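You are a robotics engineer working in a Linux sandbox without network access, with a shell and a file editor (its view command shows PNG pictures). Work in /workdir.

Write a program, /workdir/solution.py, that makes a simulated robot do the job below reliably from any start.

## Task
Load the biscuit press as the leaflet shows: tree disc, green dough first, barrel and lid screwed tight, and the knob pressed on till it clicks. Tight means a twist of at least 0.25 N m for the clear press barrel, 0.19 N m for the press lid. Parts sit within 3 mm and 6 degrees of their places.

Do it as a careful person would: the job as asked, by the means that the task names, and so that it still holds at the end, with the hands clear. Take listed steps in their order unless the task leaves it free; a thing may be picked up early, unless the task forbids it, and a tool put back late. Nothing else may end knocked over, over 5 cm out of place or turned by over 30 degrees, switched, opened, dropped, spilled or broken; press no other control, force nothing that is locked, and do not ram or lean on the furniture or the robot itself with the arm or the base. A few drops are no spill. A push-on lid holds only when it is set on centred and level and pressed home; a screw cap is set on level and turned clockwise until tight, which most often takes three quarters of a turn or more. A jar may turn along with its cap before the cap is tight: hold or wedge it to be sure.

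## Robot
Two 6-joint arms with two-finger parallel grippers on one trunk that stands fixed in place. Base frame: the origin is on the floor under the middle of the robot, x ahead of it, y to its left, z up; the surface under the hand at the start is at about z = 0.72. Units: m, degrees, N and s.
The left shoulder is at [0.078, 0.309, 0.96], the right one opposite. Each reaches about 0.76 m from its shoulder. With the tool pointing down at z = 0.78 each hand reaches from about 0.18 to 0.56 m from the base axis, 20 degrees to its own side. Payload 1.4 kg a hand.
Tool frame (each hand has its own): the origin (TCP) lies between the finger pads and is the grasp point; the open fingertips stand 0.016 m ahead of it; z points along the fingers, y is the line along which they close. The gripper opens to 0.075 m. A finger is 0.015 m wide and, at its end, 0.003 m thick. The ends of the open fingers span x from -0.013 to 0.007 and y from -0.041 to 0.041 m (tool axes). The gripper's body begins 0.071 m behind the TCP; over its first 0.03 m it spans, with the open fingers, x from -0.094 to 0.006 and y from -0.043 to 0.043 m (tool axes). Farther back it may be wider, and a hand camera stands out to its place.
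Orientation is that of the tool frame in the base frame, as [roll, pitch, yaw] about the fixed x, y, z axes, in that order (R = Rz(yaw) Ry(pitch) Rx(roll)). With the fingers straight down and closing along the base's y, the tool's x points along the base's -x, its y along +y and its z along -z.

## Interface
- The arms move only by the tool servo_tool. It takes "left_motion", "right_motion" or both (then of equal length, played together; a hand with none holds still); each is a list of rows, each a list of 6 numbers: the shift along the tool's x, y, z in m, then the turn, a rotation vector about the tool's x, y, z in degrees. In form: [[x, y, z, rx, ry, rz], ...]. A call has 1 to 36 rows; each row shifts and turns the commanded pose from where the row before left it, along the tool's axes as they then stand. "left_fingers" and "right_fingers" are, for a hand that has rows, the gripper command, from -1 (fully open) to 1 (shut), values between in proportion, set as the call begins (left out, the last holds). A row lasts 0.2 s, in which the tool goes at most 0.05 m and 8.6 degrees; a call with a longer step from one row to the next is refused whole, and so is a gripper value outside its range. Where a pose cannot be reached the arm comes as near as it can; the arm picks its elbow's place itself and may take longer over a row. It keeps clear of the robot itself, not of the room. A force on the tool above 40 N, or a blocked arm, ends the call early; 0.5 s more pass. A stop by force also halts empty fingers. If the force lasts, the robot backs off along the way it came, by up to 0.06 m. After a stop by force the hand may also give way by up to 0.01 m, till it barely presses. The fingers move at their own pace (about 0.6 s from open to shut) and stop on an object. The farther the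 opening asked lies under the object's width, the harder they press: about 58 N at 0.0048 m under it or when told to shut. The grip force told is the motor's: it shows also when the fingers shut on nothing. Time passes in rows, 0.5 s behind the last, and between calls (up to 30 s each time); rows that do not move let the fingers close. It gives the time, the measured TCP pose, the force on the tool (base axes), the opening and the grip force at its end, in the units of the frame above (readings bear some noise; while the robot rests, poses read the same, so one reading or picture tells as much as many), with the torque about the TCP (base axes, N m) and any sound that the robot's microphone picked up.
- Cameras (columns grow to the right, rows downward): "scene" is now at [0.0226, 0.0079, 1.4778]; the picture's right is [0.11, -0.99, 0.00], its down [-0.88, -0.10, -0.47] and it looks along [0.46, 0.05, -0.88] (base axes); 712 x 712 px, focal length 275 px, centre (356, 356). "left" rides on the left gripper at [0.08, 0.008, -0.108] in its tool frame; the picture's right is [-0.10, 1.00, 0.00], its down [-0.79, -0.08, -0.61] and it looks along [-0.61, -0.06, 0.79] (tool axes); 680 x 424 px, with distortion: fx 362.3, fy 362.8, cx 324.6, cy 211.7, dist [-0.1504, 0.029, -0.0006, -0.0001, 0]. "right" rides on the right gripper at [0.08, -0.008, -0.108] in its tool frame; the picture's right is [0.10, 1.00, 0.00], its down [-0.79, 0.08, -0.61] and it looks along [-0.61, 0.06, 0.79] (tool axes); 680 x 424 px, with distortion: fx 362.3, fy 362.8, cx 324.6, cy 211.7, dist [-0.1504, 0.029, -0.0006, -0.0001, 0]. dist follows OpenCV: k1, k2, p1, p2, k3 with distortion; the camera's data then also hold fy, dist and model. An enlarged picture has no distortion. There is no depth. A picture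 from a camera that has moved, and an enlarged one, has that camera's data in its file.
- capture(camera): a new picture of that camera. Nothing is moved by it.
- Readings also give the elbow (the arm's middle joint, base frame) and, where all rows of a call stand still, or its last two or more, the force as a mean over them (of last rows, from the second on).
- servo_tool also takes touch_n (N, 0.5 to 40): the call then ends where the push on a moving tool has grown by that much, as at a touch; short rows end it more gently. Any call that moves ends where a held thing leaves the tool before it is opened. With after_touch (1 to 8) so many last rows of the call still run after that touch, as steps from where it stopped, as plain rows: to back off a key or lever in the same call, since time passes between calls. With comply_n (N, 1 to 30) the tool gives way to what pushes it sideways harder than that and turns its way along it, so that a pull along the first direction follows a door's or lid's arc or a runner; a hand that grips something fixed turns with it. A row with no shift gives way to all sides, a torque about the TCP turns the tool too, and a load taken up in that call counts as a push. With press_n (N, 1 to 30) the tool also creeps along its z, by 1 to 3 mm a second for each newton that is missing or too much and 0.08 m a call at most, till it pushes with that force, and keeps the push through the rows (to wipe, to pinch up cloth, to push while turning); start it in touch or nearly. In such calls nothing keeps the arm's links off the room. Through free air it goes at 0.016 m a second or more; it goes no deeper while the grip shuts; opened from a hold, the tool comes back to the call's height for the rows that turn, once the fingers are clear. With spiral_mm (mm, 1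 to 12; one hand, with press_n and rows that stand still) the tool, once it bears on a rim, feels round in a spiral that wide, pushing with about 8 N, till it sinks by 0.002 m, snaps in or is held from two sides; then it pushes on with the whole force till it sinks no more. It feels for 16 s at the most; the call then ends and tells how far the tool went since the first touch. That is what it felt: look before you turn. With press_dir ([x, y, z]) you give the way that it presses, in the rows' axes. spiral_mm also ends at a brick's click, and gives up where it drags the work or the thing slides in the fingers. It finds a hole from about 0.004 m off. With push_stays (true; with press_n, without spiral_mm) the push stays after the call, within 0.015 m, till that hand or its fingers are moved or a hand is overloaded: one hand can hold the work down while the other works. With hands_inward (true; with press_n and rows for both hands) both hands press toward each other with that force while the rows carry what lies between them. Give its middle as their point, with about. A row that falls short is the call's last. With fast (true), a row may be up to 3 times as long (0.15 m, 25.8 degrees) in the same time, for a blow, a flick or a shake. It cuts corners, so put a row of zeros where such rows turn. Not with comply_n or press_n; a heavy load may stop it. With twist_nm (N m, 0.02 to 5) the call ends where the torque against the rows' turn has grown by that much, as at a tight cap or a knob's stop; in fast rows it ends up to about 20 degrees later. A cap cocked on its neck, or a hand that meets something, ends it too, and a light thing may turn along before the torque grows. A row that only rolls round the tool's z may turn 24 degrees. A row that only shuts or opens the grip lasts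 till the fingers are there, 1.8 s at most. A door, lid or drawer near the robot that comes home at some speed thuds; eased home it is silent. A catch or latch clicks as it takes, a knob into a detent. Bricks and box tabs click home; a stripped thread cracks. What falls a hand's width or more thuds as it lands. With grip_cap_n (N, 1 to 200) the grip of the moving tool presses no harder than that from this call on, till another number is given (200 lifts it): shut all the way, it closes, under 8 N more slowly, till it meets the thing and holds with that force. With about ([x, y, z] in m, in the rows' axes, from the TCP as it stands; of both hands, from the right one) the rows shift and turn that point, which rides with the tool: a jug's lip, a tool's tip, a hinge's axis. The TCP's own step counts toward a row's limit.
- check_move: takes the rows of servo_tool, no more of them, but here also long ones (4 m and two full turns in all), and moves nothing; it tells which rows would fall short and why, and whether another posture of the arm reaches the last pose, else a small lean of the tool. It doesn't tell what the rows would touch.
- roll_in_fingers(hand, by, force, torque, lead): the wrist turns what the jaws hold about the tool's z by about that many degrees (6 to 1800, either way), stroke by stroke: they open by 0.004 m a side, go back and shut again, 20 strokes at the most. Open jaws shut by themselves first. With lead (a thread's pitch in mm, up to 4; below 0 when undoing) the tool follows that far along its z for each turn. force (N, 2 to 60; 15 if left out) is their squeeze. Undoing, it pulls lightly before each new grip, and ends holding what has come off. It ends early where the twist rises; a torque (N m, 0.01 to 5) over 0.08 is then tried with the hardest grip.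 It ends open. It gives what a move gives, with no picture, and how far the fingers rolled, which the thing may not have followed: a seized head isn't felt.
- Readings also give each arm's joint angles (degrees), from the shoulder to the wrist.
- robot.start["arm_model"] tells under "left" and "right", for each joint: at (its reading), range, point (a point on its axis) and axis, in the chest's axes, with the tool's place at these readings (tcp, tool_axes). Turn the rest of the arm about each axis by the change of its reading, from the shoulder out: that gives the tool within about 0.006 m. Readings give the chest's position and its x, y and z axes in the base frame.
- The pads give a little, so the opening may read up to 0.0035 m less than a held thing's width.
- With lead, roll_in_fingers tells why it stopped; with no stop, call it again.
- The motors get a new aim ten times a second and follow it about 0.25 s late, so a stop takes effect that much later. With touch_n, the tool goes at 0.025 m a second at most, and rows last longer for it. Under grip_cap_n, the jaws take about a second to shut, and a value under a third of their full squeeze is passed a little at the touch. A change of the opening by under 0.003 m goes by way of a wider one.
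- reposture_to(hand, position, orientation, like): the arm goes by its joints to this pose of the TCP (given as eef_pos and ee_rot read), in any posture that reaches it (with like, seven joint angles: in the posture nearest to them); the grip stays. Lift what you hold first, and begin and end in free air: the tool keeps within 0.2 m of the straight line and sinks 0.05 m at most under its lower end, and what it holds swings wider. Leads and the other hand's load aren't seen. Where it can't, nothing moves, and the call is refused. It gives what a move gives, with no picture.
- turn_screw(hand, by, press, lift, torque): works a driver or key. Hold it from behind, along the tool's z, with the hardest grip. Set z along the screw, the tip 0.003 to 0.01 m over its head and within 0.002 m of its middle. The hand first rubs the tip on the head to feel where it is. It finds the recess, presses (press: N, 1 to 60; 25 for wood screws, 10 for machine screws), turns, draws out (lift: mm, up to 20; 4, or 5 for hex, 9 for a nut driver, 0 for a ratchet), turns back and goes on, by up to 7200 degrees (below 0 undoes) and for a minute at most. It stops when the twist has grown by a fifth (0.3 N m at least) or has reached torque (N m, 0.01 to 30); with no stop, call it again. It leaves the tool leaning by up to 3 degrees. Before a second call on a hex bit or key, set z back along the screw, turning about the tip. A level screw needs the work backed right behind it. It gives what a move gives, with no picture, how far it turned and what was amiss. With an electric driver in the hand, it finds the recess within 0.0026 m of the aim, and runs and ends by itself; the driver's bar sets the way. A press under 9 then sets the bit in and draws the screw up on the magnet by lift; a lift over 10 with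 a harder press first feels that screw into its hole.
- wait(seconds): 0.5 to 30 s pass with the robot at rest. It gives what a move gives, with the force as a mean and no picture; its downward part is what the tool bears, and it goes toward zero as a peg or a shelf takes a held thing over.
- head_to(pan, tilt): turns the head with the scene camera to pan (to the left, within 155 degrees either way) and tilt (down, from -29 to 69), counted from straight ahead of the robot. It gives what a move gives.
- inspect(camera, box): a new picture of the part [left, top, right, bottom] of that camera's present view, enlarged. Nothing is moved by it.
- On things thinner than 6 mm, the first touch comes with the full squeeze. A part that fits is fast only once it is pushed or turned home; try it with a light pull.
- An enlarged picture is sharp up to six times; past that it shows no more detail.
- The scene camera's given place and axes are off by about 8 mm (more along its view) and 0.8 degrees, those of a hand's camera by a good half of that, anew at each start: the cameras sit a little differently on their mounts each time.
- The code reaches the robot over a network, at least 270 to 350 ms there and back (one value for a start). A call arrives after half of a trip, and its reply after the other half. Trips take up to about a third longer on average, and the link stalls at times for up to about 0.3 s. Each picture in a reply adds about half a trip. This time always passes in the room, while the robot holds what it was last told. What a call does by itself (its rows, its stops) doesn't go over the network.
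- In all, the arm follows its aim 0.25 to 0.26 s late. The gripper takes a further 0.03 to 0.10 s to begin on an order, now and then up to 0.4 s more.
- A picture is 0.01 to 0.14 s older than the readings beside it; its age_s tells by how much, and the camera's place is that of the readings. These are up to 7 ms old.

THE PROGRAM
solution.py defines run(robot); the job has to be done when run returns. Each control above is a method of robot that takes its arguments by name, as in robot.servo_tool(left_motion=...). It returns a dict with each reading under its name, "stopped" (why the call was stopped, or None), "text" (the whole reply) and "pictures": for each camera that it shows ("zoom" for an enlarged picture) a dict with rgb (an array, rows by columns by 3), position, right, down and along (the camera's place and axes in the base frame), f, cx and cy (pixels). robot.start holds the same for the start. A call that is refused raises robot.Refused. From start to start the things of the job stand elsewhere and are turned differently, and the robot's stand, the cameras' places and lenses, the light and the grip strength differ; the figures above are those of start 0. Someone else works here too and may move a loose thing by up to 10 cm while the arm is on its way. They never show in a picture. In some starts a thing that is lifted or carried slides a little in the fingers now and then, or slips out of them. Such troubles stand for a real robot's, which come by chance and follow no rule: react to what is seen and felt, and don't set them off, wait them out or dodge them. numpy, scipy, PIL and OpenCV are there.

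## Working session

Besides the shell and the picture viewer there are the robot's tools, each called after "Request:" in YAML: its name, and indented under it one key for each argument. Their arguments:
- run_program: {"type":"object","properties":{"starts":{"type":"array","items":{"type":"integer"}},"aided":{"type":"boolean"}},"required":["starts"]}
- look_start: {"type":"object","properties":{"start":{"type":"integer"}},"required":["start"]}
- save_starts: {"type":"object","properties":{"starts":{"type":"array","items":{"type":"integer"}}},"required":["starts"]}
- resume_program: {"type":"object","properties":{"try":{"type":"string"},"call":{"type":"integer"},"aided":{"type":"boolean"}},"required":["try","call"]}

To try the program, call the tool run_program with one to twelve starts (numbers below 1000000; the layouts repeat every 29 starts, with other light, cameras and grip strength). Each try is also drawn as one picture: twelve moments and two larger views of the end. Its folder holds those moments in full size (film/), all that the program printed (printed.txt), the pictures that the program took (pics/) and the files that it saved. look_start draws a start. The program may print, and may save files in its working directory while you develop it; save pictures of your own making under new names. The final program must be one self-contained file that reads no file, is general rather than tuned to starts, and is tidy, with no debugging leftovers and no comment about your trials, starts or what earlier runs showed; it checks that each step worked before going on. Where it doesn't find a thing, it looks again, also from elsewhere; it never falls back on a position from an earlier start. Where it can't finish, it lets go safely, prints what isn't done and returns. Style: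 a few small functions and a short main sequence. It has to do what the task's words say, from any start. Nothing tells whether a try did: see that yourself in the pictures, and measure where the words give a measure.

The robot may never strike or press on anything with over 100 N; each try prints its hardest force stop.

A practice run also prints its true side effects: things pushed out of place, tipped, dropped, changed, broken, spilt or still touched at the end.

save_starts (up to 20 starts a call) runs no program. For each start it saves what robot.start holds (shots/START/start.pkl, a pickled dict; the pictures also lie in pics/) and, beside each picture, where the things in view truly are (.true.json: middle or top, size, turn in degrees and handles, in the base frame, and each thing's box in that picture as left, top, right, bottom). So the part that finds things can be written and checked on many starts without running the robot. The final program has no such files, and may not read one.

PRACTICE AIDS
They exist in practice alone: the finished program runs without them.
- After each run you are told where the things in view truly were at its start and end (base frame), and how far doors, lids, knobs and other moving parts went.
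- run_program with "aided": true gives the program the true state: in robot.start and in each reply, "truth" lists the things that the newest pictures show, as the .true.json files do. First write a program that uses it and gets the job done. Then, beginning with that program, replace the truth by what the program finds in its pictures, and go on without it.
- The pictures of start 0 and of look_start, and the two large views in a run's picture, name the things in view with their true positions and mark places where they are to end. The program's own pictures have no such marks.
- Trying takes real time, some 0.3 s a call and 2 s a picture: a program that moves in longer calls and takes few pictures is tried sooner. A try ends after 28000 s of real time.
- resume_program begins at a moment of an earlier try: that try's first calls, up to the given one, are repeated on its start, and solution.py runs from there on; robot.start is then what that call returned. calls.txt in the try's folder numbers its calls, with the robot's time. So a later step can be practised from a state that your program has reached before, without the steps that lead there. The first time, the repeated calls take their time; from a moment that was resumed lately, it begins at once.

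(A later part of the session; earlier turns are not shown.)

Request:
run_program:
  starts: [33,35,36,38,39,41,44]
  aided: true

```text
start 33: the program crashed; ended at 35 s after 23 calls; force stops 0; side effects: press foot is still touched; picture: runs/044_start33/film.png
truly, at the start (base frame, m): biscuit press foot middle [0.48, -0.143, 0.733], turned -148.0 degrees; tree disc middle [0.66, 0.073, 0.741], turned -135.0 degrees; green dough roll middle [0.594, -0.075, 0.737], turned 109.0 degrees; cream dough roll middle [0.519, 0.049, 0.737], turned 55.0 degrees; press plunger middle [0.499, -0.264, 0.767], turned 116.0 degrees; clear press barrel middle [0.405, -0.027, 0.769], turned -84.0 degrees; press lid middle [0.463, -0.432, 0.728], turned 17.0 degrees; plunger knob middle [0.308, -0.101, 0.733], turned -43.0 degrees
truly, at the end (base frame, m): biscuit press foot middle [0.478, -0.142, 0.776], turned -149.0 degrees; tree disc middle [0.66, 0.073, 0.741], turned -135.0 degrees; green dough roll middle [0.594, -0.075, 0.737], turned 109.0 degrees; cream dough roll middle [0.519, 0.049, 0.737], turned 55.0 degrees; press plunger middle [0.499, -0.264, 0.767], turned 116.0 degrees; clear press barrel middle [0.405, -0.027, 0.769], turned -84.0 degrees; press lid middle [0.463, -0.432, 0.728], turned 17.0 degrees; plunger knob middle [0.308, -0.101, 0.733], turned -43.0 degrees; star disc middle [0.604, 0.016, 0.741], turned -135.0 degrees; disc holder middle [0.66, 0.073, 0.73], turned -45.0 degrees; dough board middle [0.721, 0.0, 0.724], turned -45.0 degrees; leaflet middle [0.737, -0.403, 0.853], turned -134.0 degrees; heart disc middle [0.717, 0.129, 0.741], turned -135.0 degrees
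Traceback (most recent call last):
  File "solution.py", line 1455, in run
    import time; SPY=Spy(robot); t0=time.time(); _run(SPY); log('real',round(time.time()-t0),'cpu',round(time.process_time()))
                                                 ~~~~^^^^^
  File "solution.py", line 1492, in _run
    bench=Bench(robot); persist(bench,drop,FOOT); log('!! RESULT foot',persist(bench,upright,FOOT,2)); persist(bench,set_out,FOOT,2)
                        ~~~~~~~^^^^^^^^^^^^^^^^^
  File "solution.py", line 1486, in persist
    if step(bench, shape): return True
       ~~~~^^^^^^^^^^^^^^
  File "solution.py", line 1478, in drop
    pose=p+UP*rng.uniform(.07,.12)+unit(flat(bench.press.base-p))*rng.uniform(0,.04),turn(np.r_[rng.normal(0,9,2),0])@R
                                             ^^^^^^^^^^^
  File "solution.py", line 876, in press
    return self.parts[FOOT]._replace(shape=self.stack())
           ~~~~~~~~~~^^^^^^
KeyError: <<run_path>.Shape object at 0x7f6cbc8b92b0>

start 35: the program crashed; ended at 33 s after 23 calls; force stops 0; side effects: press foot is still touched; picture: runs/044_start35/film.png
truly, at the start (base frame, m): biscuit press foot middle [0.45, -0.323, 0.733], turned -86.0 degrees; tree disc middle [0.345, 0.102, 0.741], turned -74.0 degrees; green dough roll middle [0.645, 0.095, 0.737], turned -12.0 degrees; cream dough roll middle [0.55, 0.121, 0.745], turned 132.0 degrees; press plunger middle [0.652, -0.06, 0.767], turned 3.0 degrees; clear press barrel middle [0.413, -0.13, 0.769], turned -160.0 degrees; press lid middle [0.518, -0.136, 0.728], turned 87.0 degrees; plunger knob middle [0.584, -0.286, 0.733], turned 10.0 degrees; heart disc middle [0.323, 0.179, 0.741], turned -74.0 degrees; dough board middle [0.517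, 0.141, 0.724], turned -7.0 degrees; disc holder middle [0.345, 0.102, 0.73], turned 16.0 degrees; star disc middle [0.367, 0.025, 0.741], turned -74.0 degrees
truly, at the end (base frame, m): biscuit press foot middle [0.451, -0.323, 0.78], turned -86.0 degrees; tree disc middle [0.345, 0.102, 0.741], turned -74.0 degrees; green dough roll middle [0.645, 0.095, 0.737], turned -12.0 degrees; cream dough roll middle [0.55, 0.121, 0.745], turned 132.0 degrees; press plunger middle [0.652, -0.06, 0.767], turned 3.0 degrees; clear press barrel middle [0.413, -0.13, 0.769], turned -160.0 degrees; press lid middle [0.518, -0.136, 0.728], turned 87.0 degrees; plunger knob middle [0.584, -0.286, 0.733], turned 10.0 degrees; star disc middle [0.367, 0.025, 0.741], turned -74.0 degrees; heart disc middle [0.323, 0.179, 0.741], turned -74.0 degrees; leaflet middle [0.79, -0.057, 0.853], turned -88.0 degrees; disc holder middle [0.345, 0.102, 0.73], turned 16.0 degrees
Traceback (most recent call last):
  File "solution.py", line 1455, in run
    import time; SPY=Spy(robot); t0=time.time(); _run(SPY); log('real',round(time.time()-t0),'cpu',round(time.process_time()))
                                                 ~~~~^^^^^
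  File "solution.py", line 1492, in _run
    bench=Bench(robot); persist(bench,drop,FOOT); log('!! RESULT foot',persist(bench,upright,FOOT,2)); persist(bench,set_out,FOOT,2)
                        ~~~~~~~^^^^^^^^^^^^^^^^^
  File "solution.py", line 1486, in persist
    if step(bench, shape): return True
       ~~~~^^^^^^^^^^^^^^
  File "solution.py", line 1478, in drop
    pose=p+UP*rng.uniform(.07,.12)+unit(flat(bench.press.base-p))*rng.uniform(0,.04),turn(np.r_[rng.normal(0,9,2),0])@R
                                             ^^^^^^^^^^^
  File "solution.py", line 876, in press
    return self.parts[FOOT]._replace(shape=self.stack())
           ~~~~~~~~~~^^^^^^
KeyError: <<run_path>.Shape object at 0x7f7b0078d2b0>

start 36: the program crashed; ended at 54 s after 34 calls; force stops 0; side effects: press foot is still touched; picture: runs/044_start36/film.png
truly, at the start (base frame, m): biscuit press foot middle [0.508, -0.095, 0.733], turned -117.0 degrees; tree disc middle [0.388, 0.111, 0.741], turned -110.0 degrees; green dough roll middle [0.5, -0.206, 0.737], turned 25.0 degrees; cream dough roll middle [0.613, -0.107, 0.737], turned 169.0 degrees; press plunger middle [0.5, -0.295, 0.767], turned 157.0 degrees; clear press barrel middle [0.62, -0.47, 0.769], turned -100.0 degrees; press lid middle [0.384, -0.059, 0.728], turned -173.0 degrees; plunger knob middle [0.392, -0.437, 0.733], turned -161.0 degrees; star disc middle [0.361, 0.035, 0.741], turned -110.0 degrees; disc holder middle [0.388, 0.111, 0.73], turned -20.0 degrees; heart disc middle [0.415, 0.186, 0.741], turned -110.0 degrees; dough board middle [0.56, 0.11, 0.724], turned 0.0 degrees
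truly, at the end (base frame, m): biscuit press foot middle [0.432, -0.112, 0.78], turned -119.0 degrees; tree disc middle [0.388, 0.111, 0.741], turned -110.0 degrees; green dough roll middle [0.5, -0.206, 0.737], turned 25.0 degrees; cream dough roll middle [0.613, -0.107, 0.737], turned 169.0 degrees; press plunger middle [0.5, -0.295, 0.767], turned 157.0 degrees; clear press barrel middle [0.62, -0.47, 0.769], turned -100.0 degrees; press lid middle [0.384, -0.059, 0.728], turned -173.0 degrees; plunger knob middle [0.392, -0.437, 0.733], turned -161.0 degrees; star disc middle [0.361, 0.035, 0.741], turned -110.0 degrees; disc holder middle [0.388, 0.111, 0.73], turned -20.0 degrees; dough board middle [0.56, 0.11, 0.724], turned 0.0 degrees; heart disc middle [0.415, 0.186, 0.741], turned -110.0 degrees; leaflet middle [0.839, -0.031, 0.853], turned -94.0 degrees
drop press foot: the press foot is not seen where it should be
Traceback (most recent call last):
  File "solution.py", line 1455, in run
    import time; SPY=Spy(robot); t0=time.time(); _run(SPY); log('real',round(time.time()-t0),'cpu',round(time.process_time()))
                                                 ~~~~^^^^^
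  File "solution.py", line 1492, in _run
    bench=Bench(robot); persist(bench,drop,FOOT); log('!! RESULT foot',persist(bench,upright,FOOT,2)); persist(bench,set_out,FOOT,2)
                        ~~~~~~~^^^^^^^^^^^^^^^^^
  File "solution.py", line 1486, in persist
    if step(bench, shape): return True
       ~~~~^^^^^^^^^^^^^^
  File "solution.py", line 1478, in drop
    pose=p+UP*rng.uniform(.07,.12)+unit(flat(bench.press.base-p))*rng.uniform(0,.04),turn(np.r_[rng.normal(0,9,2),0])@R
                                             ^^^^^^^^^^^
  File "solution.py", line 876, in press
    return self.parts[FOOT]._replace(shape=self.stack())
           ~~~~~~~~~~^^^^^^
KeyError: <<run_path>.Shape object at 0x7f2b97eb52b0>

start 38: the program crashed; ended at 36 s after 25 calls; force stops 0; side effects: press foot is still touched; picture: runs/044_start38/film.png
truly, at the start (base frame, m): biscuit press foot middle [0.534, -0.188, 0.733], turned 39.0 degrees; tree disc middle [0.458, 0.356, 0.741], turned -116.0 degrees; green dough roll middle [0.563, 0.013, 0.737], turned -44.0 degrees; cream dough roll middle [0.67, 0.127, 0.737], turned -10.0 degrees; press plunger middle [0.474, -0.012, 0.767], turned -88.0 degrees; clear press barrel middle [0.586, 0.144, 0.769], turned -141.0 degrees; press lid middle [0.468, 0.154, 0.728], turned 82.0 degrees; plunger knob middle [0.492, 0.079, 0.733], turned 152.0 degrees; star disc middle [0.423, 0.284, 0.741], turned -116.0 degrees; disc holder middle [0.458, 0.356, 0.73], turned -26.0 degrees; heart disc middle [0.493, 0.428, 0.741], turned -116.0 degrees; dough board middle [0.61, 0.31, 0.724], turned 0.0 degrees
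truly, at the end (base frame, m): biscuit press foot middle [0.533, -0.19, 0.778], turned 39.0 degrees; tree disc middle [0.458, 0.356, 0.741], turned -116.0 degrees; green dough roll middle [0.563, 0.013, 0.737], turned -44.0 degrees; cream dough roll middle [0.67, 0.127, 0.737], turned -10.0 degrees; press plunger middle [0.474, -0.012, 0.767], turned -88.0 degrees; clear press barrel middle [0.586, 0.144, 0.769], turned -141.0 degrees; press lid middle [0.468, 0.154, 0.728], turned 82.0 degrees; plunger knob middle [0.492, 0.079, 0.733], turned 152.0 degrees; heart disc middle [0.493, 0.428, 0.741], turned -116.0 degrees; disc holder middle [0.458, 0.356, 0.73], turned -26.0 degrees; star disc middle [0.423, 0.284, 0.741], turned -116.0 degrees; dough board middle [0.61, 0.31, 0.724], turned 0.0 degrees; leaflet middle [0.881, 0.09, 0.853], turned -84.0 degrees
Traceback (most recent call last):
  File "solution.py", line 1455, in run
    import time; SPY=Spy(robot); t0=time.time(); _run(SPY); log('real',round(time.time()-t0),'cpu',round(time.process_time()))
                                                 ~~~~^^^^^
  File "solution.py", line 1492, in _run
    bench=Bench(robot); persist(bench,drop,FOOT); log('!! RESULT foot',persist(bench,upright,FOOT,2)); persist(bench,set_out,FOOT,2)
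                        ~~~~~~~^^^^^^^^^^^^^^^^^
  File "solution.py", line 1486, in persist
    if step(bench, shape): return True
       ~~~~^^^^^^^^^^^^^^
  File "solution.py", line 1478, in drop
    pose=p+UP*rng.uniform(.07,.12)+unit(flat(bench.press.base-p))*rng.uniform(0,.04),turn(np.r_[rng.normal(0,9,2),0])@R
                                             ^^^^^^^^^^^
  File "solution.py", line 876, in press
    return self.parts[FOOT]._replace(shape=self.stack())
           ~~~~~~~~~~^^^^^^
KeyError: <<run_path>.Shape object at 0x7f137eb912b0>

start 39: the program crashed; ended at 36 s after 24 calls; force stops 0; side effects: press foot is still touched; picture: runs/044_start39/film.png
truly, at the start (base frame, m): biscuit press foot middle [0.494, -0.274, 0.733], turned 147.0 degrees; tree disc middle [0.395, 0.206, 0.741], turned -102.0 degrees; green dough roll middle [0.611, 0.163, 0.737], turned 137.0 degrees; cream dough roll middle [0.394, -0.159, 0.737], turned -83.0 degrees; press plunger middle [0.335, -0.429, 0.767], turned 162.0 degrees; clear press barrel middle [0.256, -0.338, 0.769], turned 59.0 degrees; press lid middle [0.457, -0.059, 0.728], turned -58.0 degrees; plunger knob middle [0.334, -0.03, 0.733], turned -99.0 degrees; star disc middle [0.379, 0.128, 0.741], turned -102.0 degrees; disc holder middle [0.395, 0.206, 0.73], turned -12.0 degrees; dough board middle [0.51, 0.16, 0.724], turned 0.0 degrees; heart disc middle [0.411, 0.284, 0.741], turned -102.0 degrees
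truly, at the end (base frame, m): biscuit press foot middle [0.492, -0.273, 0.781], turned 148.0 degrees; tree disc middle [0.395, 0.206, 0.741], turned -102.0 degrees; green dough roll middle [0.611, 0.163, 0.737], turned 137.0 degrees; cream dough roll middle [0.394, -0.159, 0.737], turned -83.0 degrees; press plunger middle [0.335, -0.429, 0.767], turned 162.0 degrees; clear press barrel middle [0.256, -0.338, 0.769], turned 59.0 degrees; press lid middle [0.457, -0.059, 0.728], turned -58.0 degrees; plunger knob middle [0.334, -0.03, 0.733], turned -99.0 degrees; leaflet middle [0.696, -0.145, 0.853], turned -84.0 degrees; heart disc middle [0.411, 0.284, 0.741], turned -102.0 degrees; disc holder middle [0.395, 0.206, 0.73], turned -12.0 degrees; star disc middle [0.379, 0.128, 0.741], turned -102.0 degrees; dough board middle [0.51, 0.16, 0.724], turned 0.0 degrees
Traceback (most recent call last):
  File "solution.py", line 1455, in run
    import time; SPY=Spy(robot); t0=time.time(); _run(SPY); log('real',round(time.time()-t0),'cpu',round(time.process_time()))
                                                 ~~~~^^^^^
  File "solution.py", line 1492, in _run
    bench=Bench(robot); persist(bench,drop,FOOT); log('!! RESULT foot',persist(bench,upright,FOOT,2)); persist(bench,set_out,FOOT,2)
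                        ~~~~~~~^^^^^^^^^^^^^^^^^
  File "solution.py", line 1486, in persist
    if step(bench, shape): return True
       ~~~~^^^^^^^^^^^^^^
  File "solution.py", line 1478, in drop
    pose=p+UP*rng.uniform(.07,.12)+unit(flat(bench.press.base-p))*rng.uniform(0,.04),turn(np.r_[rng.normal(0,9,2),0])@R
                                             ^^^^^^^^^^^
  File "solution.py", line 876, in press
    return self.parts[FOOT]._replace(shape=self.stack())
           ~~~~~~~~~~^^^^^^
KeyError: <<run_path>.Shape object at 0x7f8dfc8b92b0>

start 41: the program crashed; ended at 38 s after 22 calls; force stops 0; side effects: press foot is still touched; picture: runs/044_start41/film.png
truly, at the start (base frame, m): biscuit press foot middle [0.519, -0.124, 0.733], turned -9.0 degrees; tree disc middle [0.417, 0.333, 0.741], turned -84.0 degrees; green dough roll middle [0.617, 0.285, 0.745], turned -98.0 degrees; cream dough roll middle [0.218, 0.162, 0.737], turned -164.0 degrees; press plunger middle [0.317, 0.193, 0.767], turned 40.0 degrees; clear press barrel middle [0.467, -0.246, 0.769], turned 32.0 degrees; press lid middle [0.523, 0.035, 0.728], turned 111.0 degrees; plunger knob middle [0.369, 0.104, 0.733], turned 15.0 degrees; star disc middle [0.425, 0.253, 0.741], turned -84.0 degrees; disc holder middle [0.417, 0.333, 0.73], turned 6.0 degrees; heart disc middle [0.409, 0.412, 0.741], turned -84.0 degrees; dough board middle [0.602, 0.285, 0.724], turned -21.0 degrees
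truly, at the end (base frame, m): biscuit press foot middle [0.518, -0.124, 0.779], turned -9.0 degrees; tree disc middle [0.417, 0.333, 0.741], turned -84.0 degrees; green dough roll middle [0.617, 0.285, 0.745], turned -98.0 degrees; cream dough roll middle [0.218, 0.162, 0.737], turned -164.0 degrees; press plunger middle [0.317, 0.193, 0.767], turned 40.0 degrees; clear press barrel middle [0.467, -0.246, 0.769], turned 32.0 degrees; press lid middle [0.523, 0.035, 0.728], turned 111.0 degrees; plunger knob middle [0.369, 0.104, 0.733], turned 15.0 degrees; heart disc middle [0.409, 0.412, 0.741], turned -84.0 degrees; disc holder middle [0.417, 0.333, 0.73], turned 6.0 degrees; leaflet middle [0.798, 0.077, 0.853], turned -88.0 degrees; star disc middle [0.425, 0.253, 0.741], turned -84.0 degrees; dough board middle [0.602, 0.285, 0.724], turned -21.0 degrees
Traceback (most recent call last):
  File "solution.py", line 1455, in run
    import time; SPY=Spy(robot); t0=time.time(); _run(SPY); log('real',round(time.time()-t0),'cpu',round(time.process_time()))
                                                 ~~~~^^^^^
  File "solution.py", line 1492, in _run
    bench=Bench(robot); persist(bench,drop,FOOT); log('!! RESULT foot',persist(bench,upright,FOOT,2)); persist(bench,set_out,FOOT,2)
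                        ~~~~~~~^^^^^^^^^^^^^^^^^
  File "solution.py", line 1486, in persist
    if step(bench, shape): return True
       ~~~~^^^^^^^^^^^^^^
  File "solution.py", line 1478, in drop
    pose=p+UP*rng.uniform(.07,.12)+unit(flat(bench.press.base-p))*rng.uniform(0,.04),turn(np.r_[rng.normal(0,9,2),0])@R
                                             ^^^^^^^^^^^
  File "solution.py", line 876, in press
    return self.parts[FOOT]._replace(shape=self.stack())
           ~~~~~~~~~~^^^^^^
KeyError: <<run_path>.Shape object at 0x7febdeeb92b0>

start 44: the program crashed; ended at 36 s after 24 calls; force stops 0; side effects: press foot is still touched; picture: runs/044_start44/film.png
truly, at the start (base frame, m): biscuit press foot middle [0.48, 0.144, 0.733], turned -148.0 degrees; tree disc middle [0.278, 0.161, 0.741], turned -61.0 degrees; green dough roll middle [0.412, 0.215, 0.737], turned -75.0 degrees; cream dough roll middle [0.213, 0.34, 0.737], turned 154.0 degrees; press plunger middle [0.607, -0.042, 0.767], turned -93.0 degrees; clear press barrel middle [0.426, 0.071, 0.769], turned 51.0 degrees; press lid middle [0.53, 0.265, 0.728], turned -113.0 degrees; plunger knob middle [0.598, 0.184, 0.733], turned -36.0 degrees; heart disc middle [0.24, 0.231, 0.741], turned -61.0 degrees; disc holder middle [0.278, 0.161, 0.73], turned 29.0 degrees; star disc middle [0.317, 0.091, 0.741], turned -61.0 degrees; dough board middle [0.354, 0.368, 0.724], turned 45.0 degrees; leaflet middle [0.623, 0.506, 0.853], turned -47.0 degrees
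truly, at the end (base frame, m): biscuit press foot middle [0.48, 0.144, 0.779], turned -148.0 degrees; tree disc middle [0.278, 0.161, 0.741], turned -61.0 degrees; green dough roll middle [0.412, 0.215, 0.737], turned -75.0 degrees; cream dough roll middle [0.213, 0.34, 0.737], turned 154.0 degrees; press plunger middle [0.607, -0.042, 0.767], turned -93.0 degrees; clear press barrel middle [0.426, 0.071, 0.769], turned 51.0 degrees; press lid middle [0.53, 0.265, 0.728], turned -113.0 degrees; plunger knob middle [0.598, 0.184, 0.733], turned -36.0 degrees; star disc middle [0.317, 0.091, 0.741], turned -61.0 degrees; disc holder middle [0.278, 0.161, 0.73], turned 29.0 degrees; heart disc middle [0.24, 0.231, 0.741], turned -61.0 degrees; dough board middle [0.354, 0.368, 0.724], turned 45.0 degrees; leaflet middle [0.623, 0.506, 0.853], turned -47.0 degrees
Traceback (most recent call last):
  File "solution.py", line 1455, in run
    import time; SPY=Spy(robot); t0=time.time(); _run(SPY); log('real',round(time.time()-t0),'cpu',round(time.process_time()))
                                                 ~~~~^^^^^
  File "solution.py", line 1492, in _run
    bench=Bench(robot); persist(bench,drop,FOOT); log('!! RESULT foot',persist(bench,upright,FOOT,2)); persist(bench,set_out,FOOT,2)
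                        ~~~~~~~^^^^^^^^^^^^^^^^^
  File "solution.py", line 1486, in persist
    if step(bench, shape): return True
       ~~~~^^^^^^^^^^^^^^
  File "solution.py", line 1478, in drop
    pose=p+UP*rng.uniform(.07,.12)+unit(flat(bench.press.base-p))*rng.uniform(0,.04),turn(np.r_[rng.normal(0,9,2),0])@R
                                             ^^^^^^^^^^^
  File "solution.py", line 876, in press
    return self.parts[FOOT]._replace(shape=self.stack())
           ~~~~~~~~~~^^^^^^
KeyError: <<run_path>.Shape object at 0x7f564ed952b0>
```

```bash
cd /workdir; python3 dev/dr.py 044
```

```text
_start33
_start35
_start36
_start38
_start39
_start41
_start44
```

```bash
cd /workdir && cat dev/xdrop2.py && cat mk.sh && wc -l src/*.py && ls
```

```text
def upright(bench,shape):
    if bench.holder: return set_down(bench,bench.holder)
    if shape not in bench.parts: raise Trouble('not found')
    log('   PART',sb(bench.parts[shape]),SPY.truth[pk(bench.parts[shape])[0]])
    if bench.parts[shape].axis[2]>.98: return True
    move(bench,shape)
def drop(bench,shape):
    goal=on_axis(bench.press,shape,FITS[shape].mouth) if shape is not FOOT else Body(FOOT,bench.free_spots(FOOT,None)[0])
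    grip=best_grip(bench,bench.hands,[goal])
    if grip.score<0:
        move(bench,shape); return False
    fetch(bench,grip,[goal]); hand=grip.hand
    rng=np.random.default_rng(SPY.n); p,R=hand.pose
    hand.nudge((p+UP*.05,R),.02)
    pose=p+UP*rng.uniform(.07,.12)+unit(flat(bench.press.base-p))*rng.uniform(0,.04),turn(np.r_[rng.normal(0,9,2),0])@R
    hand.nudge(hand.pose_at(raised(hand,pose,0)),.02); hand.fingers(WIDEST); log('== DROPPED',shape.name)
    return True
def persist(bench, step, shape, n=5):
    for attempt in range(n):
        for hand in bench.hands: hand.failed = hand.failed + hand.bound if attempt else []
        try:
            bench.survey(shape)
            if step(bench, shape): return True
        except (Trouble, bench.robot.Refused) as trouble:
            print(f"{step.__name__} {shape.name}: {trouble}")
            if 'not found' in str(trouble): break
    return False
def _run(robot):
    bench=Bench(robot); persist(bench,drop,FOOT); log('!! RESULT foot',persist(bench,upright,FOOT,2)); persist(bench,set_out,FOOT,2)
    rng=np.random.default_rng(int(abs(robot.start['left_eef_pos'][0])*1e4))
    S=[BARREL,GREEN_ROLL,PLUNGER,LID,KNOB,CREAM_ROLL]
    if persist(bench,drop,DISC): log('!! RESULT disc',bool(persist(bench,load,DISC)))
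    for i in (2,):
        if persist(bench,drop,S[i]): log('!! RESULT',S[i].name,persist(bench,upright,S[i]))
cat src/[1-9]*.py dev/dbg0.py dev/dbg1.py $1 > solution.py
python3 -m py_compile solution.py
   83 src/1_geometry.py
  143 src/2_shapes.py
  210 src/3_vision.py
  215 src/4_hand.py
  129 src/5_plan.py
  213 src/6_bench.py
  359 src/7_job.py
 1352 total
__pycache__
dev
go.sh
lg.sh
lg2.sh
mk.sh
mkx.sh
pics
runs
shots
sm.sh
solution.py
src
start0
tmp
```

```bash
cd /workdir && cat src/1_geometry.py src/2_shapes.py src/3_vision.py
```

```text
"""Loads the biscuit press: tree disc, barrel, green dough, cream dough, plunger, lid, knob.

All parts are solids of revolution. They are found by fitting their outlines to enlarged pictures: first
from the head, then from the hand, which sees the part it holds and the place it goes to in one picture.
Lengths are in m and angles in degrees; a pose is a pair (position, rotation matrix) in the base frame.
"""
import re
from collections import namedtuple

import cv2
import numpy as np
from scipy.spatial.transform import Rotation

TABLE = 0.72
UP = np.array([0.0, 0.0, 1.0])
MM = 0.001


class Trouble(Exception):
    """A step did not work."""


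# ---------------------------------------------------------------- geometry

def norm(v):
    return np.linalg.norm(v, axis=-1)


def unit(v):
    return v / np.maximum(norm(v), 1e-12)[..., None]


def turn(vector):
    return Rotation.from_rotvec(np.array(vector, float), degrees=True).as_matrix()


def turn_of(R):
    return Rotation.from_matrix(R).as_rotvec(degrees=True)


def angle(a, b):
    return np.degrees(np.arctan2(norm(np.cross(a, b)), a @ b))


def swing(a, b):
    """The smallest rotation that takes direction a to direction b."""
    return turn(unit(np.cross(a, b) + [1e-12, 0, 0]) * angle(a, b))


def flat(v):
    return v * [1, 1, 0]


def heading(v):
    return np.degrees(np.arctan2(v[1], v[0]))


def facing(yaw, lean=0.0):
    """The tool pointing down with its jaws level, then leaning so that it points toward yaw."""
    return turn([0, 0, yaw]) @ turn([0, 180 - lean, 0])


def chain(outer, inner):
    return outer[0] + outer[1] @ inner[0], outer[1] @ inner[1]


def camera_pose(picture):
    axes = np.array([picture["right"], picture["down"], picture["along"]]).T
    return np.array(picture["position"]), Rotation.from_matrix(axes).as_matrix()


def between(start, end, step, degrees=8.0):
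    """Evenly spaced poses after start, up to end."""
    shift, twist = end[0] - start[0], turn_of(start[1].T @ end[1])
    n = int(np.ceil(max(norm(shift) / step, norm(twist) / degrees, 1)))
    return [(start[0] + shift * k / n, start[1] @ turn(twist * k / n)) for k in range(1, n + 1)]


def grid(spans, steps):
    axes = [np.arange(-int(span / step), int(span / step) + 1) * step for span, step in zip(spans, steps)]
    return np.stack(np.meshgrid(*axes), -1).reshape(-1, len(axes))


# ---------------------------------------------------------------- the parts

OUTLINE, CREASE, RING = range(3)
RED, GREEN, CREAM = (0, 16, 0.42, 1), (120, 45, 0.22, 1), (41, 13, 0.2, 0.68)   # hue, its spread, saturation
YELLOW, PINK, REDDISH = (46, 14, 0.55, 1), (338, 22, 0.2, 0.62), (2, 11, 0.28, 1)


class Shape:
    """A solid of revolution: its half section as (radius, height) in mm, its sharp corners and printed rings."""

    def __init__(self, name, colour, section, creases=(), rings=()):
        self.name, self.colour, self.creases = name, colour, creases
        self.section, self.rings = np.array(section) * MM, np.array(rings) * MM
        self.radius, self.height = self.section.max(0)

    def radius_at(self, height):
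        """The greatest radius from that height up."""
        return self.section[self.section[:, 1] >= min(height, self.height - 3 * MM), 0].max()

    def hit(self, eye, points):
        """For each point, the least t at which eye + t (point - eye) meets the surface."""
        (r0, z0), (r1, z1) = self.section.T, np.roll(self.section, -1, 0).T
        d = (points - eye)[..., None]
        across, toward, off = d[:, 0] ** 2 + d[:, 1] ** 2, d[:, 0] * eye[0] + d[:, 1] * eye[1], eye[:2] @ eye[:2]
        with np.errstate(all="ignore"):
            t = (z0 - eye[2]) / d[:, 2]
            r = np.sqrt(across * t * t + 2 * toward * t + off)
            first = np.where((z0 == z1) & ((r - r0) * (r - r1) <= 0) & (t > 0), t, np.inf)
            slope = (r1 - r0) / (z1 - z0)
            r_eye, r_step = r0 + slope * (eye[2] - z0), slope * d[:, 2]
            a, b, c = across - r_step ** 2, toward - r_eye * r_step, off - r_eye ** 2
            for sign in (-1, 1):
                t = (sign * np.sqrt(b * b - a * c) - b) / a
                z = eye[2] + t * d[:, 2]
                first = np.where(((z - z0) * (z - z1) <= 0) & (t > 0) & (r0 + r1 > 0), np.minimum(first, t), first)
        return first.min(1)

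    def lines(self, eye, spacing):
        """Rows of (radius, height, bearing, radial and upward run, corner number): all that may be a contour."""
        near, rows = np.arctan2(eye[1], eye[0]), []
        for i, (r, z) in enumerate([*self.section, *[(self.radius + 0.07 * MM, z) for z in self.rings]]):
            n = int(2 * np.pi * r / spacing)
            rows += [(r, z, near + 2 * np.pi * (k + 0.5) / n, 0, 0, i) for k in range(n)]
        for (r, z), (dr, dz) in zip(self.section, np.roll(self.section, -1, 0) - self.section):
            graze = (r + dr / dz * (eye[2] - z)) / norm(eye[:2]) if dz and r + dr / 2 else 1
            n = round(np.hypot(dr, dz) / spacing) if abs(graze) < 1 else 0
            rows += [(r + dr * (k + 0.5) / n, z + dz * (k + 0.5) / n, near + side * np.arccos(graze), dr, dz, -1)
                     for side in (-1, 1) for k in range(n)]
        return np.array(rows)

    def contour(self, eye, spacing):
        """The contour seen from eye, in the part's frame: points, outward normals and kinds."""
        r, z, bearing, dr, dz, corner = self.lines(eye, spacing).T
        c, s = np.cos(bearing), np.sin(bearing)
        points = np.c_[r * c, r * s, z]
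        along = np.where((corner >= 0)[:, None], np.c_[-s, c, dz], np.c_[dr * c, dr * s, dz])
        normals, distance = unit(np.cross(along, points - eye)), norm(points - eye)
        ahead, behind = self.hit(eye, points + normals * 3e-5), self.hit(eye, points - normals * 3e-5)
        normals[behind > ahead] *= -1
        front, back = (np.minimum(ahead, behind) - 1) * distance, (np.maximum(ahead, behind) - 1) * distance
        crease = np.isin(corner, self.creases) & (back > -0.2 * MM)
        kinds = np.where(corner >= len(self.section), RING, np.where(np.isinf(back), OUTLINE, CREASE))
        keep = (kinds == RING) | (abs(front) < 2 * MM) & (crease | (back > 4 * MM))
        return points[keep], normals[keep], kinds[keep]

    def hides(self, eye, points):
        return (self.hit(eye, points) < 0.997) & (len(self.rings) == 0)


class Stack:
    """Parts on one axis, given as (shape, height of its underside), seen as one."""

    def __init__(self, parts):
        self.rings = np.concatenate([shape.rings + z for shape, z in parts])
        self.name, self.colour, self.parts = "press", None if len(self.rings) else RED, parts
        self.radius, self.height = np.max([(shape.radius, z + shape.height) for shape, z in parts], 0)

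    def radius_at(self, height):
        return max(shape.radius_at(height - z) for shape, z in self.parts if height < z + shape.height + MM)

    def contour(self, eye, spacing):
        pieces = [(z, *shape.contour(eye - z * UP, spacing)) for shape, z in self.parts if shape in (FOOT, BARREL, LID)]
        points, normals, kinds = (np.concatenate(c) for c in zip(*[(p + z * UP, n, k) for z, p, n, k in pieces]))
        nearer = points + unit(eye - points) * 2 * MM
        keep = ~np.any([shape.hides(eye - z * UP, nearer - z * UP) for shape, z in self.parts], 0)
        return points[keep], normals[keep], kinds[keep]

    def hides(self, eye, points):
        return np.any([shape.hit(eye - z * UP, points - z * UP) < 0.997 for shape, z in self.parts], 0)


DISC_SECTION = [(0, 0), (23.5, 0), (23.5, 2.5), (0, 2.5)]
ROLL_SECTION = [(0, 0), (17.3, 0), (18.4, 1.1), (18.75, 17), (18.5, 31.8), (17.8, 33.1), (16.5, 33.8), (0, 33.8)]
FOOT = Shape("press foot", RED, [(33, 0), (35.8, 0), (35.9, 3), (28.45, 12), (28.45, 25.8), (25.5, 25.8),
                                 (24.5, 24.8), (24.5, 14), (19, 14), (19, 8), (26, 8)], creases=(4, 5))
DISC, STAR, HEART = (Shape(name + " disc", colour, DISC_SECTION)
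                     for name, colour in (("tree", GREEN), ("star", YELLOW), ("heart", PINK)))
BARREL = Shape("press barrel", None, [(20.5, 0.8), (23.3, 0), (23.8, 1), (23.8, 97), (23.3, 97.8), (20.5, 97)],
               creases=(5,), rings=range(19, 80, 10))
ROLLS = GREEN_ROLL, CREAM_ROLL = [Shape(name + " dough roll", colour, ROLL_SECTION)
                                  for name, colour in (("green", GREEN), ("cream", CREAM))]
PLUNGER = Shape("press plunger", None, [(0, 0), (19.9, 0), (19.9, 10), (19, 11), (6, 11), (6, 79.2), (3.9, 80),
                                        (3.8, 92), (2, 93.6), (0, 93.6)], creases=(2,))
LID = Shape("press lid", RED, [(25, 0), (28, 0), (28, 14.2), (25.7, 16.9), (6.4, 16.9), (6.4, 10.8), (7.8, 9.4),
                               (25, 9.4)], creases=(4, 6))
KNOB = Shape("plunger knob", RED, [(4.3, 0), (13, 0), (14.3, 11), (19, 13.5), (19, 21), (13.7, 25.2), (0, 25.5),
                                   (0, 12), (4.3, 12)], creases=(1, 4))


class Body(namedtuple("Body", "shape base axis match", defaults=(UP, 0.0))):
    """A part at a place: the middle of its underside, its axis, and the share of its contour that was seen."""

    def at(self, height):
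        return self.base + self.axis * height

    @property
    def middle(self):
        return self.at(self.shape.height / 2)

    @property
    def seen(self):
        return self.match > (0.33 if len(self.shape.rings) else 0.47)

    def carried(self, pose):
        return self._replace(base=pose[0] + pose[1] @ self.base, axis=pose[1] @ self.axis)

    def seen_from(self, pose):
        return self._replace(base=(self.base - pose[0]) @ pose[1], axis=self.axis @ pose[1])

    def contour(self, eye, spacing):
        R = swing(UP, self.axis)
        points, normals, kinds = self.shape.contour((eye - self.base) @ R, spacing)
        return points @ R.T + self.base, normals @ R.T, kinds

    def hides(self, eye, points):
        R = swing(UP, self.axis)
        return self.shape.hides((eye - self.base) @ R, (points - self.base) @ R)


def centred(shape, middle, axis, match=0.0):
    return Body(shape, middle - axis * shape.height / 2, axis, match)


# ---------------------------------------------------------------- seeing

FINGER_FACES = np.array([(1, 0, 0, 7.7), (0, 0, 1, 16.7), (-1, 0, 0.79, 19.5), (0, -1, 0, 0.5), (0, 1, 0.2, 6.6)])


def balanced(rgb):
    """The picture without the colour cast that its greyest pixels show."""
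    some = rgb[::7, ::7].reshape(-1, 3) + 1.0
    some = some[(some.min(1) > 0.7 * some.max(1)) & (some.min(1) > 60) & (some.max(1) < 250)]
    cast = np.median(some / some.mean(1, keepdims=True), 0) if len(some) > 200 else 1
    return np.float32(rgb / cast)


class View:
    """An enlarged picture and the pose of its camera. `jaws` gives the tool's pose and opening, if it is in view."""

    def __init__(self, picture, pose, jaws=None):
        self.rgb = balanced(picture["rgb"])
        self.f, self.centre = picture["f"], np.array([picture["cx"], picture["cy"]]) - 0.5
        self.eye, self.R = pose
        self.size = np.array(self.rgb.shape[1::-1])
        self.jaws, self.maps = jaws, {}

    def pixels(self, points):
        v = (points - self.eye) @ self.R
        return v[..., :2] / np.maximum(v[..., 2:], MM) * self.f + self.centre

    def pitch(self, point):
        """The length that one pixel covers at a point."""
        return max((point - self.eye) @ self.R[:, 2], 0.05) / self.f

    def toward(self, point, height):
        """The point at that height which is seen in the same direction."""
        return self.eye + (point - self.eye) * (height - self.eye[2]) / (point[2] - self.eye[2])

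    def behind_fingers(self, points):
        (p, R, width), hidden = self.jaws, False
        limits = FINGER_FACES[:, 3] * MM + FINGER_FACES[:, 1] * width / 2
        for faces in (FINGER_FACES[:, :3] @ R.T, FINGER_FACES[:, :3] * [1, -1, 1] @ R.T):
            rate = (points - self.eye) @ faces.T
            t = (limits - faces @ (self.eye - p)) / (rate + 1e-12)
            hidden |= np.where(rate < 0, t, 0).max(1) < np.minimum(np.where(rate >= 0, t, 1).min(1), 1)
        return hidden

    def shows(self, points, others=()):
        uv = self.pixels(points)
        seen = ((uv > 4) & (uv < self.size - 5)).all(-1)
        if self.jaws:
            seen &= ~self.behind_fingers(points)
        for other in others:
            seen &= ~other.hides(self.eye, points)
        return seen

    def coloured(self, colour):
        if colour not in self.maps:
            hue, spread, least, most = colour
            h, s, v = cv2.split(cv2.cvtColor(cv2.GaussianBlur(self.rgb, (0, 0), 0.8), cv2.COLOR_RGB2HSV))
            self.maps[colour] = np.float32((abs((h - hue + 180) % 360 - 180) < spread) & (s > least) & (s <= most) & (v > 25))
        return self.maps[colour]

    def grain(self, colour, blur):
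        """Per pixel, the direction of edges and lines as (cos, sin) of the doubled angle, fading where there are none."""
        if (colour, blur) not in self.maps:
            image = self.coloured(colour) if colour else np.log(self.rgb[..., 1] + 30)
            image = cv2.GaussianBlur(image, (0, 0), 0.7)
            gx, gy = cv2.Sobel(image, -1, 1, 0), cv2.Sobel(image, -1, 0, 1)
            tensor = cv2.GaussianBlur(np.dstack([gx * gx - gy * gy, 2 * gx * gy, gx * gx + gy * gy]), (0, 0), 0.7)
            floor = 2.0 if colour else 3 * np.median(tensor[..., 2]) + 1e-3
            self.maps[colour, blur] = cv2.GaussianBlur(tensor[..., :2] / (tensor[..., 2:] + floor), (0, 0), blur)
        return self.maps[colour, blur]

    def busy(self, colour):
        """Per pixel, whether that colour or, with none, a good many edges are close by."""
        if colour:
            return cv2.dilate(self.coloured(colour), np.ones((41, 41)))
        return np.float32(cv2.blur(norm(self.grain(None, 1.0)), (41, 41)) > 0.15)

    def bare(self):
        """Per pixel, whether it is on the bare table top: the largest patch that is light, grey and even."""
        rgb = cv2.GaussianBlur(self.rgb, (0, 0), 1.2) + 10
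        even = norm(cv2.morphologyEx(np.log(rgb), cv2.MORPH_GRADIENT, np.ones((4, 4)))) < 0.2
        grey = np.uint8(even & (rgb.min(2) > 0.72 * rgb.max(2)) & (rgb.mean(2) > 0.58 * np.median(rgb)))
        patches = cv2.connectedComponents(cv2.erode(grey, np.ones((9, 9))))[1]
        return np.float32(patches == 1 + np.bincount(patches.ravel(), minlength=2)[1:].argmax())


def sample(image, uv):
    return cv2.remap(image, uv.astype(np.float32), None, cv2.INTER_LINEAR)


def agreement(view, contour, shifts, colour, blur):
    """How well a contour runs along the picture's edges after each of the shifts, from -1 to 1."""
    points, normals, kinds = contour
    n = unit(view.pixels(points + normals * 1e-4) - view.pixels(points))
    doubled, scores = np.c_[n[:, 0] ** 2 - n[:, 1] ** 2, 2 * n[:, 0] * n[:, 1]], []
    for some in np.array_split(shifts, len(shifts) // 2000 + 1):
        uv = view.pixels(points + some[:, None])
        score = np.einsum("ijk,jk->i", sample(view.grain(colour, blur), uv), doubled) / len(points)
        scores.append(score * sample(view.coloured(colour), uv - n * (2 + 2 * blur)).mean(1) if colour else score)
    return np.concatenate(scores)


def search(view, guess, shifts, step, others=()):
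    """The guess, moved by the best of the shifts."""
    points, normals, kinds = guess.contour(view.eye, 4 * MM if guess.shape is BARREL else 2 * MM)
    keep = view.shows(points, others) & ((kinds == OUTLINE) | (guess.shape.colour is None))
    if keep.sum() < 15:
        return guess._replace(match=0.0)
    blur = max(0.5, round(step / view.pitch(guess.middle)) / 2)
    scores = agreement(view, (points[keep], normals[keep], kinds[keep]), shifts, guess.shape.colour, blur)
    return guess._replace(base=guess.base + shifts[scores.argmax()], match=scores.max())


def edge_offsets(view, uv, n, rings, reach):
    """Along each normal: how many pixels off the clearest edge (or dark line) lies, and how clear it is."""
    steps = np.arange(-np.ceil(reach) - 3, np.ceil(reach) + 3.1, 0.5)
    across = uv[:, None] + steps[:, None] * n[:, None]
    strip = np.mean([sample(view.rgb, across + k * n[:, None, ::-1] * [1, -1]) for k in (-1.5, -0.5, 0.5, 1.5)], 0)
    grey = strip[..., 1] + strip[..., 2]
    line = np.minimum(grey[:, :-10], grey[:, 10:]) / 2 + (grey[:, :-10] + grey[:, 10:]) / 4 - grey[:, 5:-5]
    clear = np.where(rings[:, None], line, norm(strip[:, 7:-3] - strip[:, 3:-7]))
    before, peak, after, steps = clear[:, :-2], clear[:, 1:-1], clear[:, 2:], steps[6:-6]
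    peaks = np.maximum(peak, 0) * ((peak >= before) & (peak >= after))
    best = np.arange(len(uv)), np.argmax(np.sqrt(peaks) * np.exp(-0.5 * (steps / reach) ** 2), 1)
    fine = (before - after)[best] / np.minimum((before + after - 2 * peak)[best], -1e-6)
    return steps[best[1]] + 0.25 * np.clip(fine, -1, 1), peaks[best]


def snap(view, contour, pivot, reach, play, tilted):
    """The small shift and turn about pivot that lay a contour on the picture's edges, and the share that fits.

    play gives how far the result may stray (m, degrees); tilted is the turn already used up."""
    points, normals, kinds = contour
    uv = view.pixels(points)
    n = (view.pixels(points + normals * 1e-4) - uv) / 1e-4
    offsets, clear = edge_offsets(view, uv, unit(n), kinds == RING, reach)
    J = np.c_[normals, np.radians(np.cross(points - pivot, normals))] * norm(n)[:, None]
    prior, x = np.repeat(2 / np.array(play), 3) ** 2, np.zeros(6)
    for scale in np.geomspace(reach, max(reach / 5, 0.4), 8):
        w = clear ** 2 / (clear ** 2 + 50) / (1 + ((offsets - J @ x) / scale) ** 2) ** 2
        x = np.linalg.solve((J.T * w) @ J + np.diag(prior), (J.T * w) @ offsets - prior * np.r_[0, 0, 0, tilted])
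    return x[:3], x[3:], np.mean((abs(offsets - J @ x) < np.maximum(0.7, 0.2 * MM * norm(n))) & (clear > 4))


def fit(view, guess, slack=2 * MM, play=(0.02, 10), others=()):
    """The body near the guess whose contour lies on the picture's edges."""
    body, pitch = guess, view.pitch(guess.middle)
    for reach in np.geomspace(max(slack / pitch, 3), 2, 6):
        contour = body.contour(view.eye, max(3 * pitch, MM))
        keep = view.shows(contour[0], others)
        if keep.sum() < 15:
            return guess._replace(match=0.0)
        tilted = turn_of(swing(guess.axis, body.axis))
        shift, twist, match = snap(view, [c[keep] for c in contour], body.middle, reach, play, tilted)
        body = centred(body.shape, body.middle + shift, turn(twist) @ body.axis, match)
    return body


def refine(view, guess, slack, play, others=()):
    """Like fit, but not misled by printed rings, which also fit one ring higher or lower."""
    found = [fit(view, guess, slack, play, others)]
    if len(guess.shape.rings):
        found += [fit(view, found[0]._replace(base=found[0].at(k * 10 * MM)), MM, play, others) for k in (-1, 1)]
    return best(found)


def best(bodies):
    return max(bodies, key=lambda body: body.match)


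def locate(view, guess, spread, depth, others=()):
    """Finds a part up to `spread` beside the guess and up to `depth` before or behind it."""
    step = max(spread / 20, 0.6 * MM)
    shifts = grid([spread, spread, depth], [step, step, 4 * MM]) @ swing(UP, guess.middle - view.eye).T
    return refine(view, search(view, guess, shifts, step, others), 1.5 * MM + step, (0.02, 10), others)


def seek(view, guess, spread, others=()):
    """Finds a part close to the guess or else up to `spread` and some degrees off it."""
    found = locate(view, guess, 0.008, 0.004, others)
    for tilt in sorted(grid([7, 7, 0], [7, 7, 1]) @ swing(UP, guess.axis).T, key=norm):
        if found.match < 0.6:
            found = best([found, locate(view, guess._replace(axis=turn(tilt) @ guess.axis), spread, spread / 2.5, others)])
    return found


def swivel(view, guess, span):
    """The guess, turned about the vertical within so many degrees and shifted a little, where it fits best."""
    axes, shifts = turn(np.linspace(-0.6, 0.6, 9)[:, None] * span * UP) @ guess.axis, grid([0.009, 0.009, 0], [MM, MM, 1])
    return best(search(view, centred(guess.shape, guess.middle, axis), shifts, MM) for axis in axes)


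def scan(view, models, cells):
    """Shifts the models all over the cells, each 8 cm square; returns the bodies that fit best."""
    shape, shifts = models[0].shape, grid([0.04, 0.04, 0], [2 * MM, 2 * MM, 1])
    busy, rough = view.busy(shape.colour), []
    for guess in [model._replace(base=model.base + cell) for model in models for cell in cells]:
        some = shifts[sample(busy, view.pixels(guess.middle + shifts)[None])[0] > 0.5]
        rough += [search(view, guess, some, 1.5 * MM)] if len(some) else []
    rough = sorted(rough, key=lambda body: -body.match)[:4 if shape.colour else 12]
    if len(models) > 1:
        rough = [swivel(view, body, 360 / len(models)) for body in rough]
    play = 0.015, 25 if shape in ROLLS or len(models) > 1 else 3
    found = [refine(view, body, 2 * MM, play) for body in rough if body.match > min(0.2, 250 * view.pitch(body.base))]
    for body in sorted(found, key=lambda body: -body.match)[:2 if len(shape.rings) else 0]:
        along = unit(view.toward(body.middle, body.base[2]) - body.base if len(models) < 2 else np.cross(body.axis, UP))
        found += [refine(view, body._replace(base=body.base + along * k * MM), 2 * MM, play) for k in (-18, -12, -6, 6, 12, 18)]
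    return found
```

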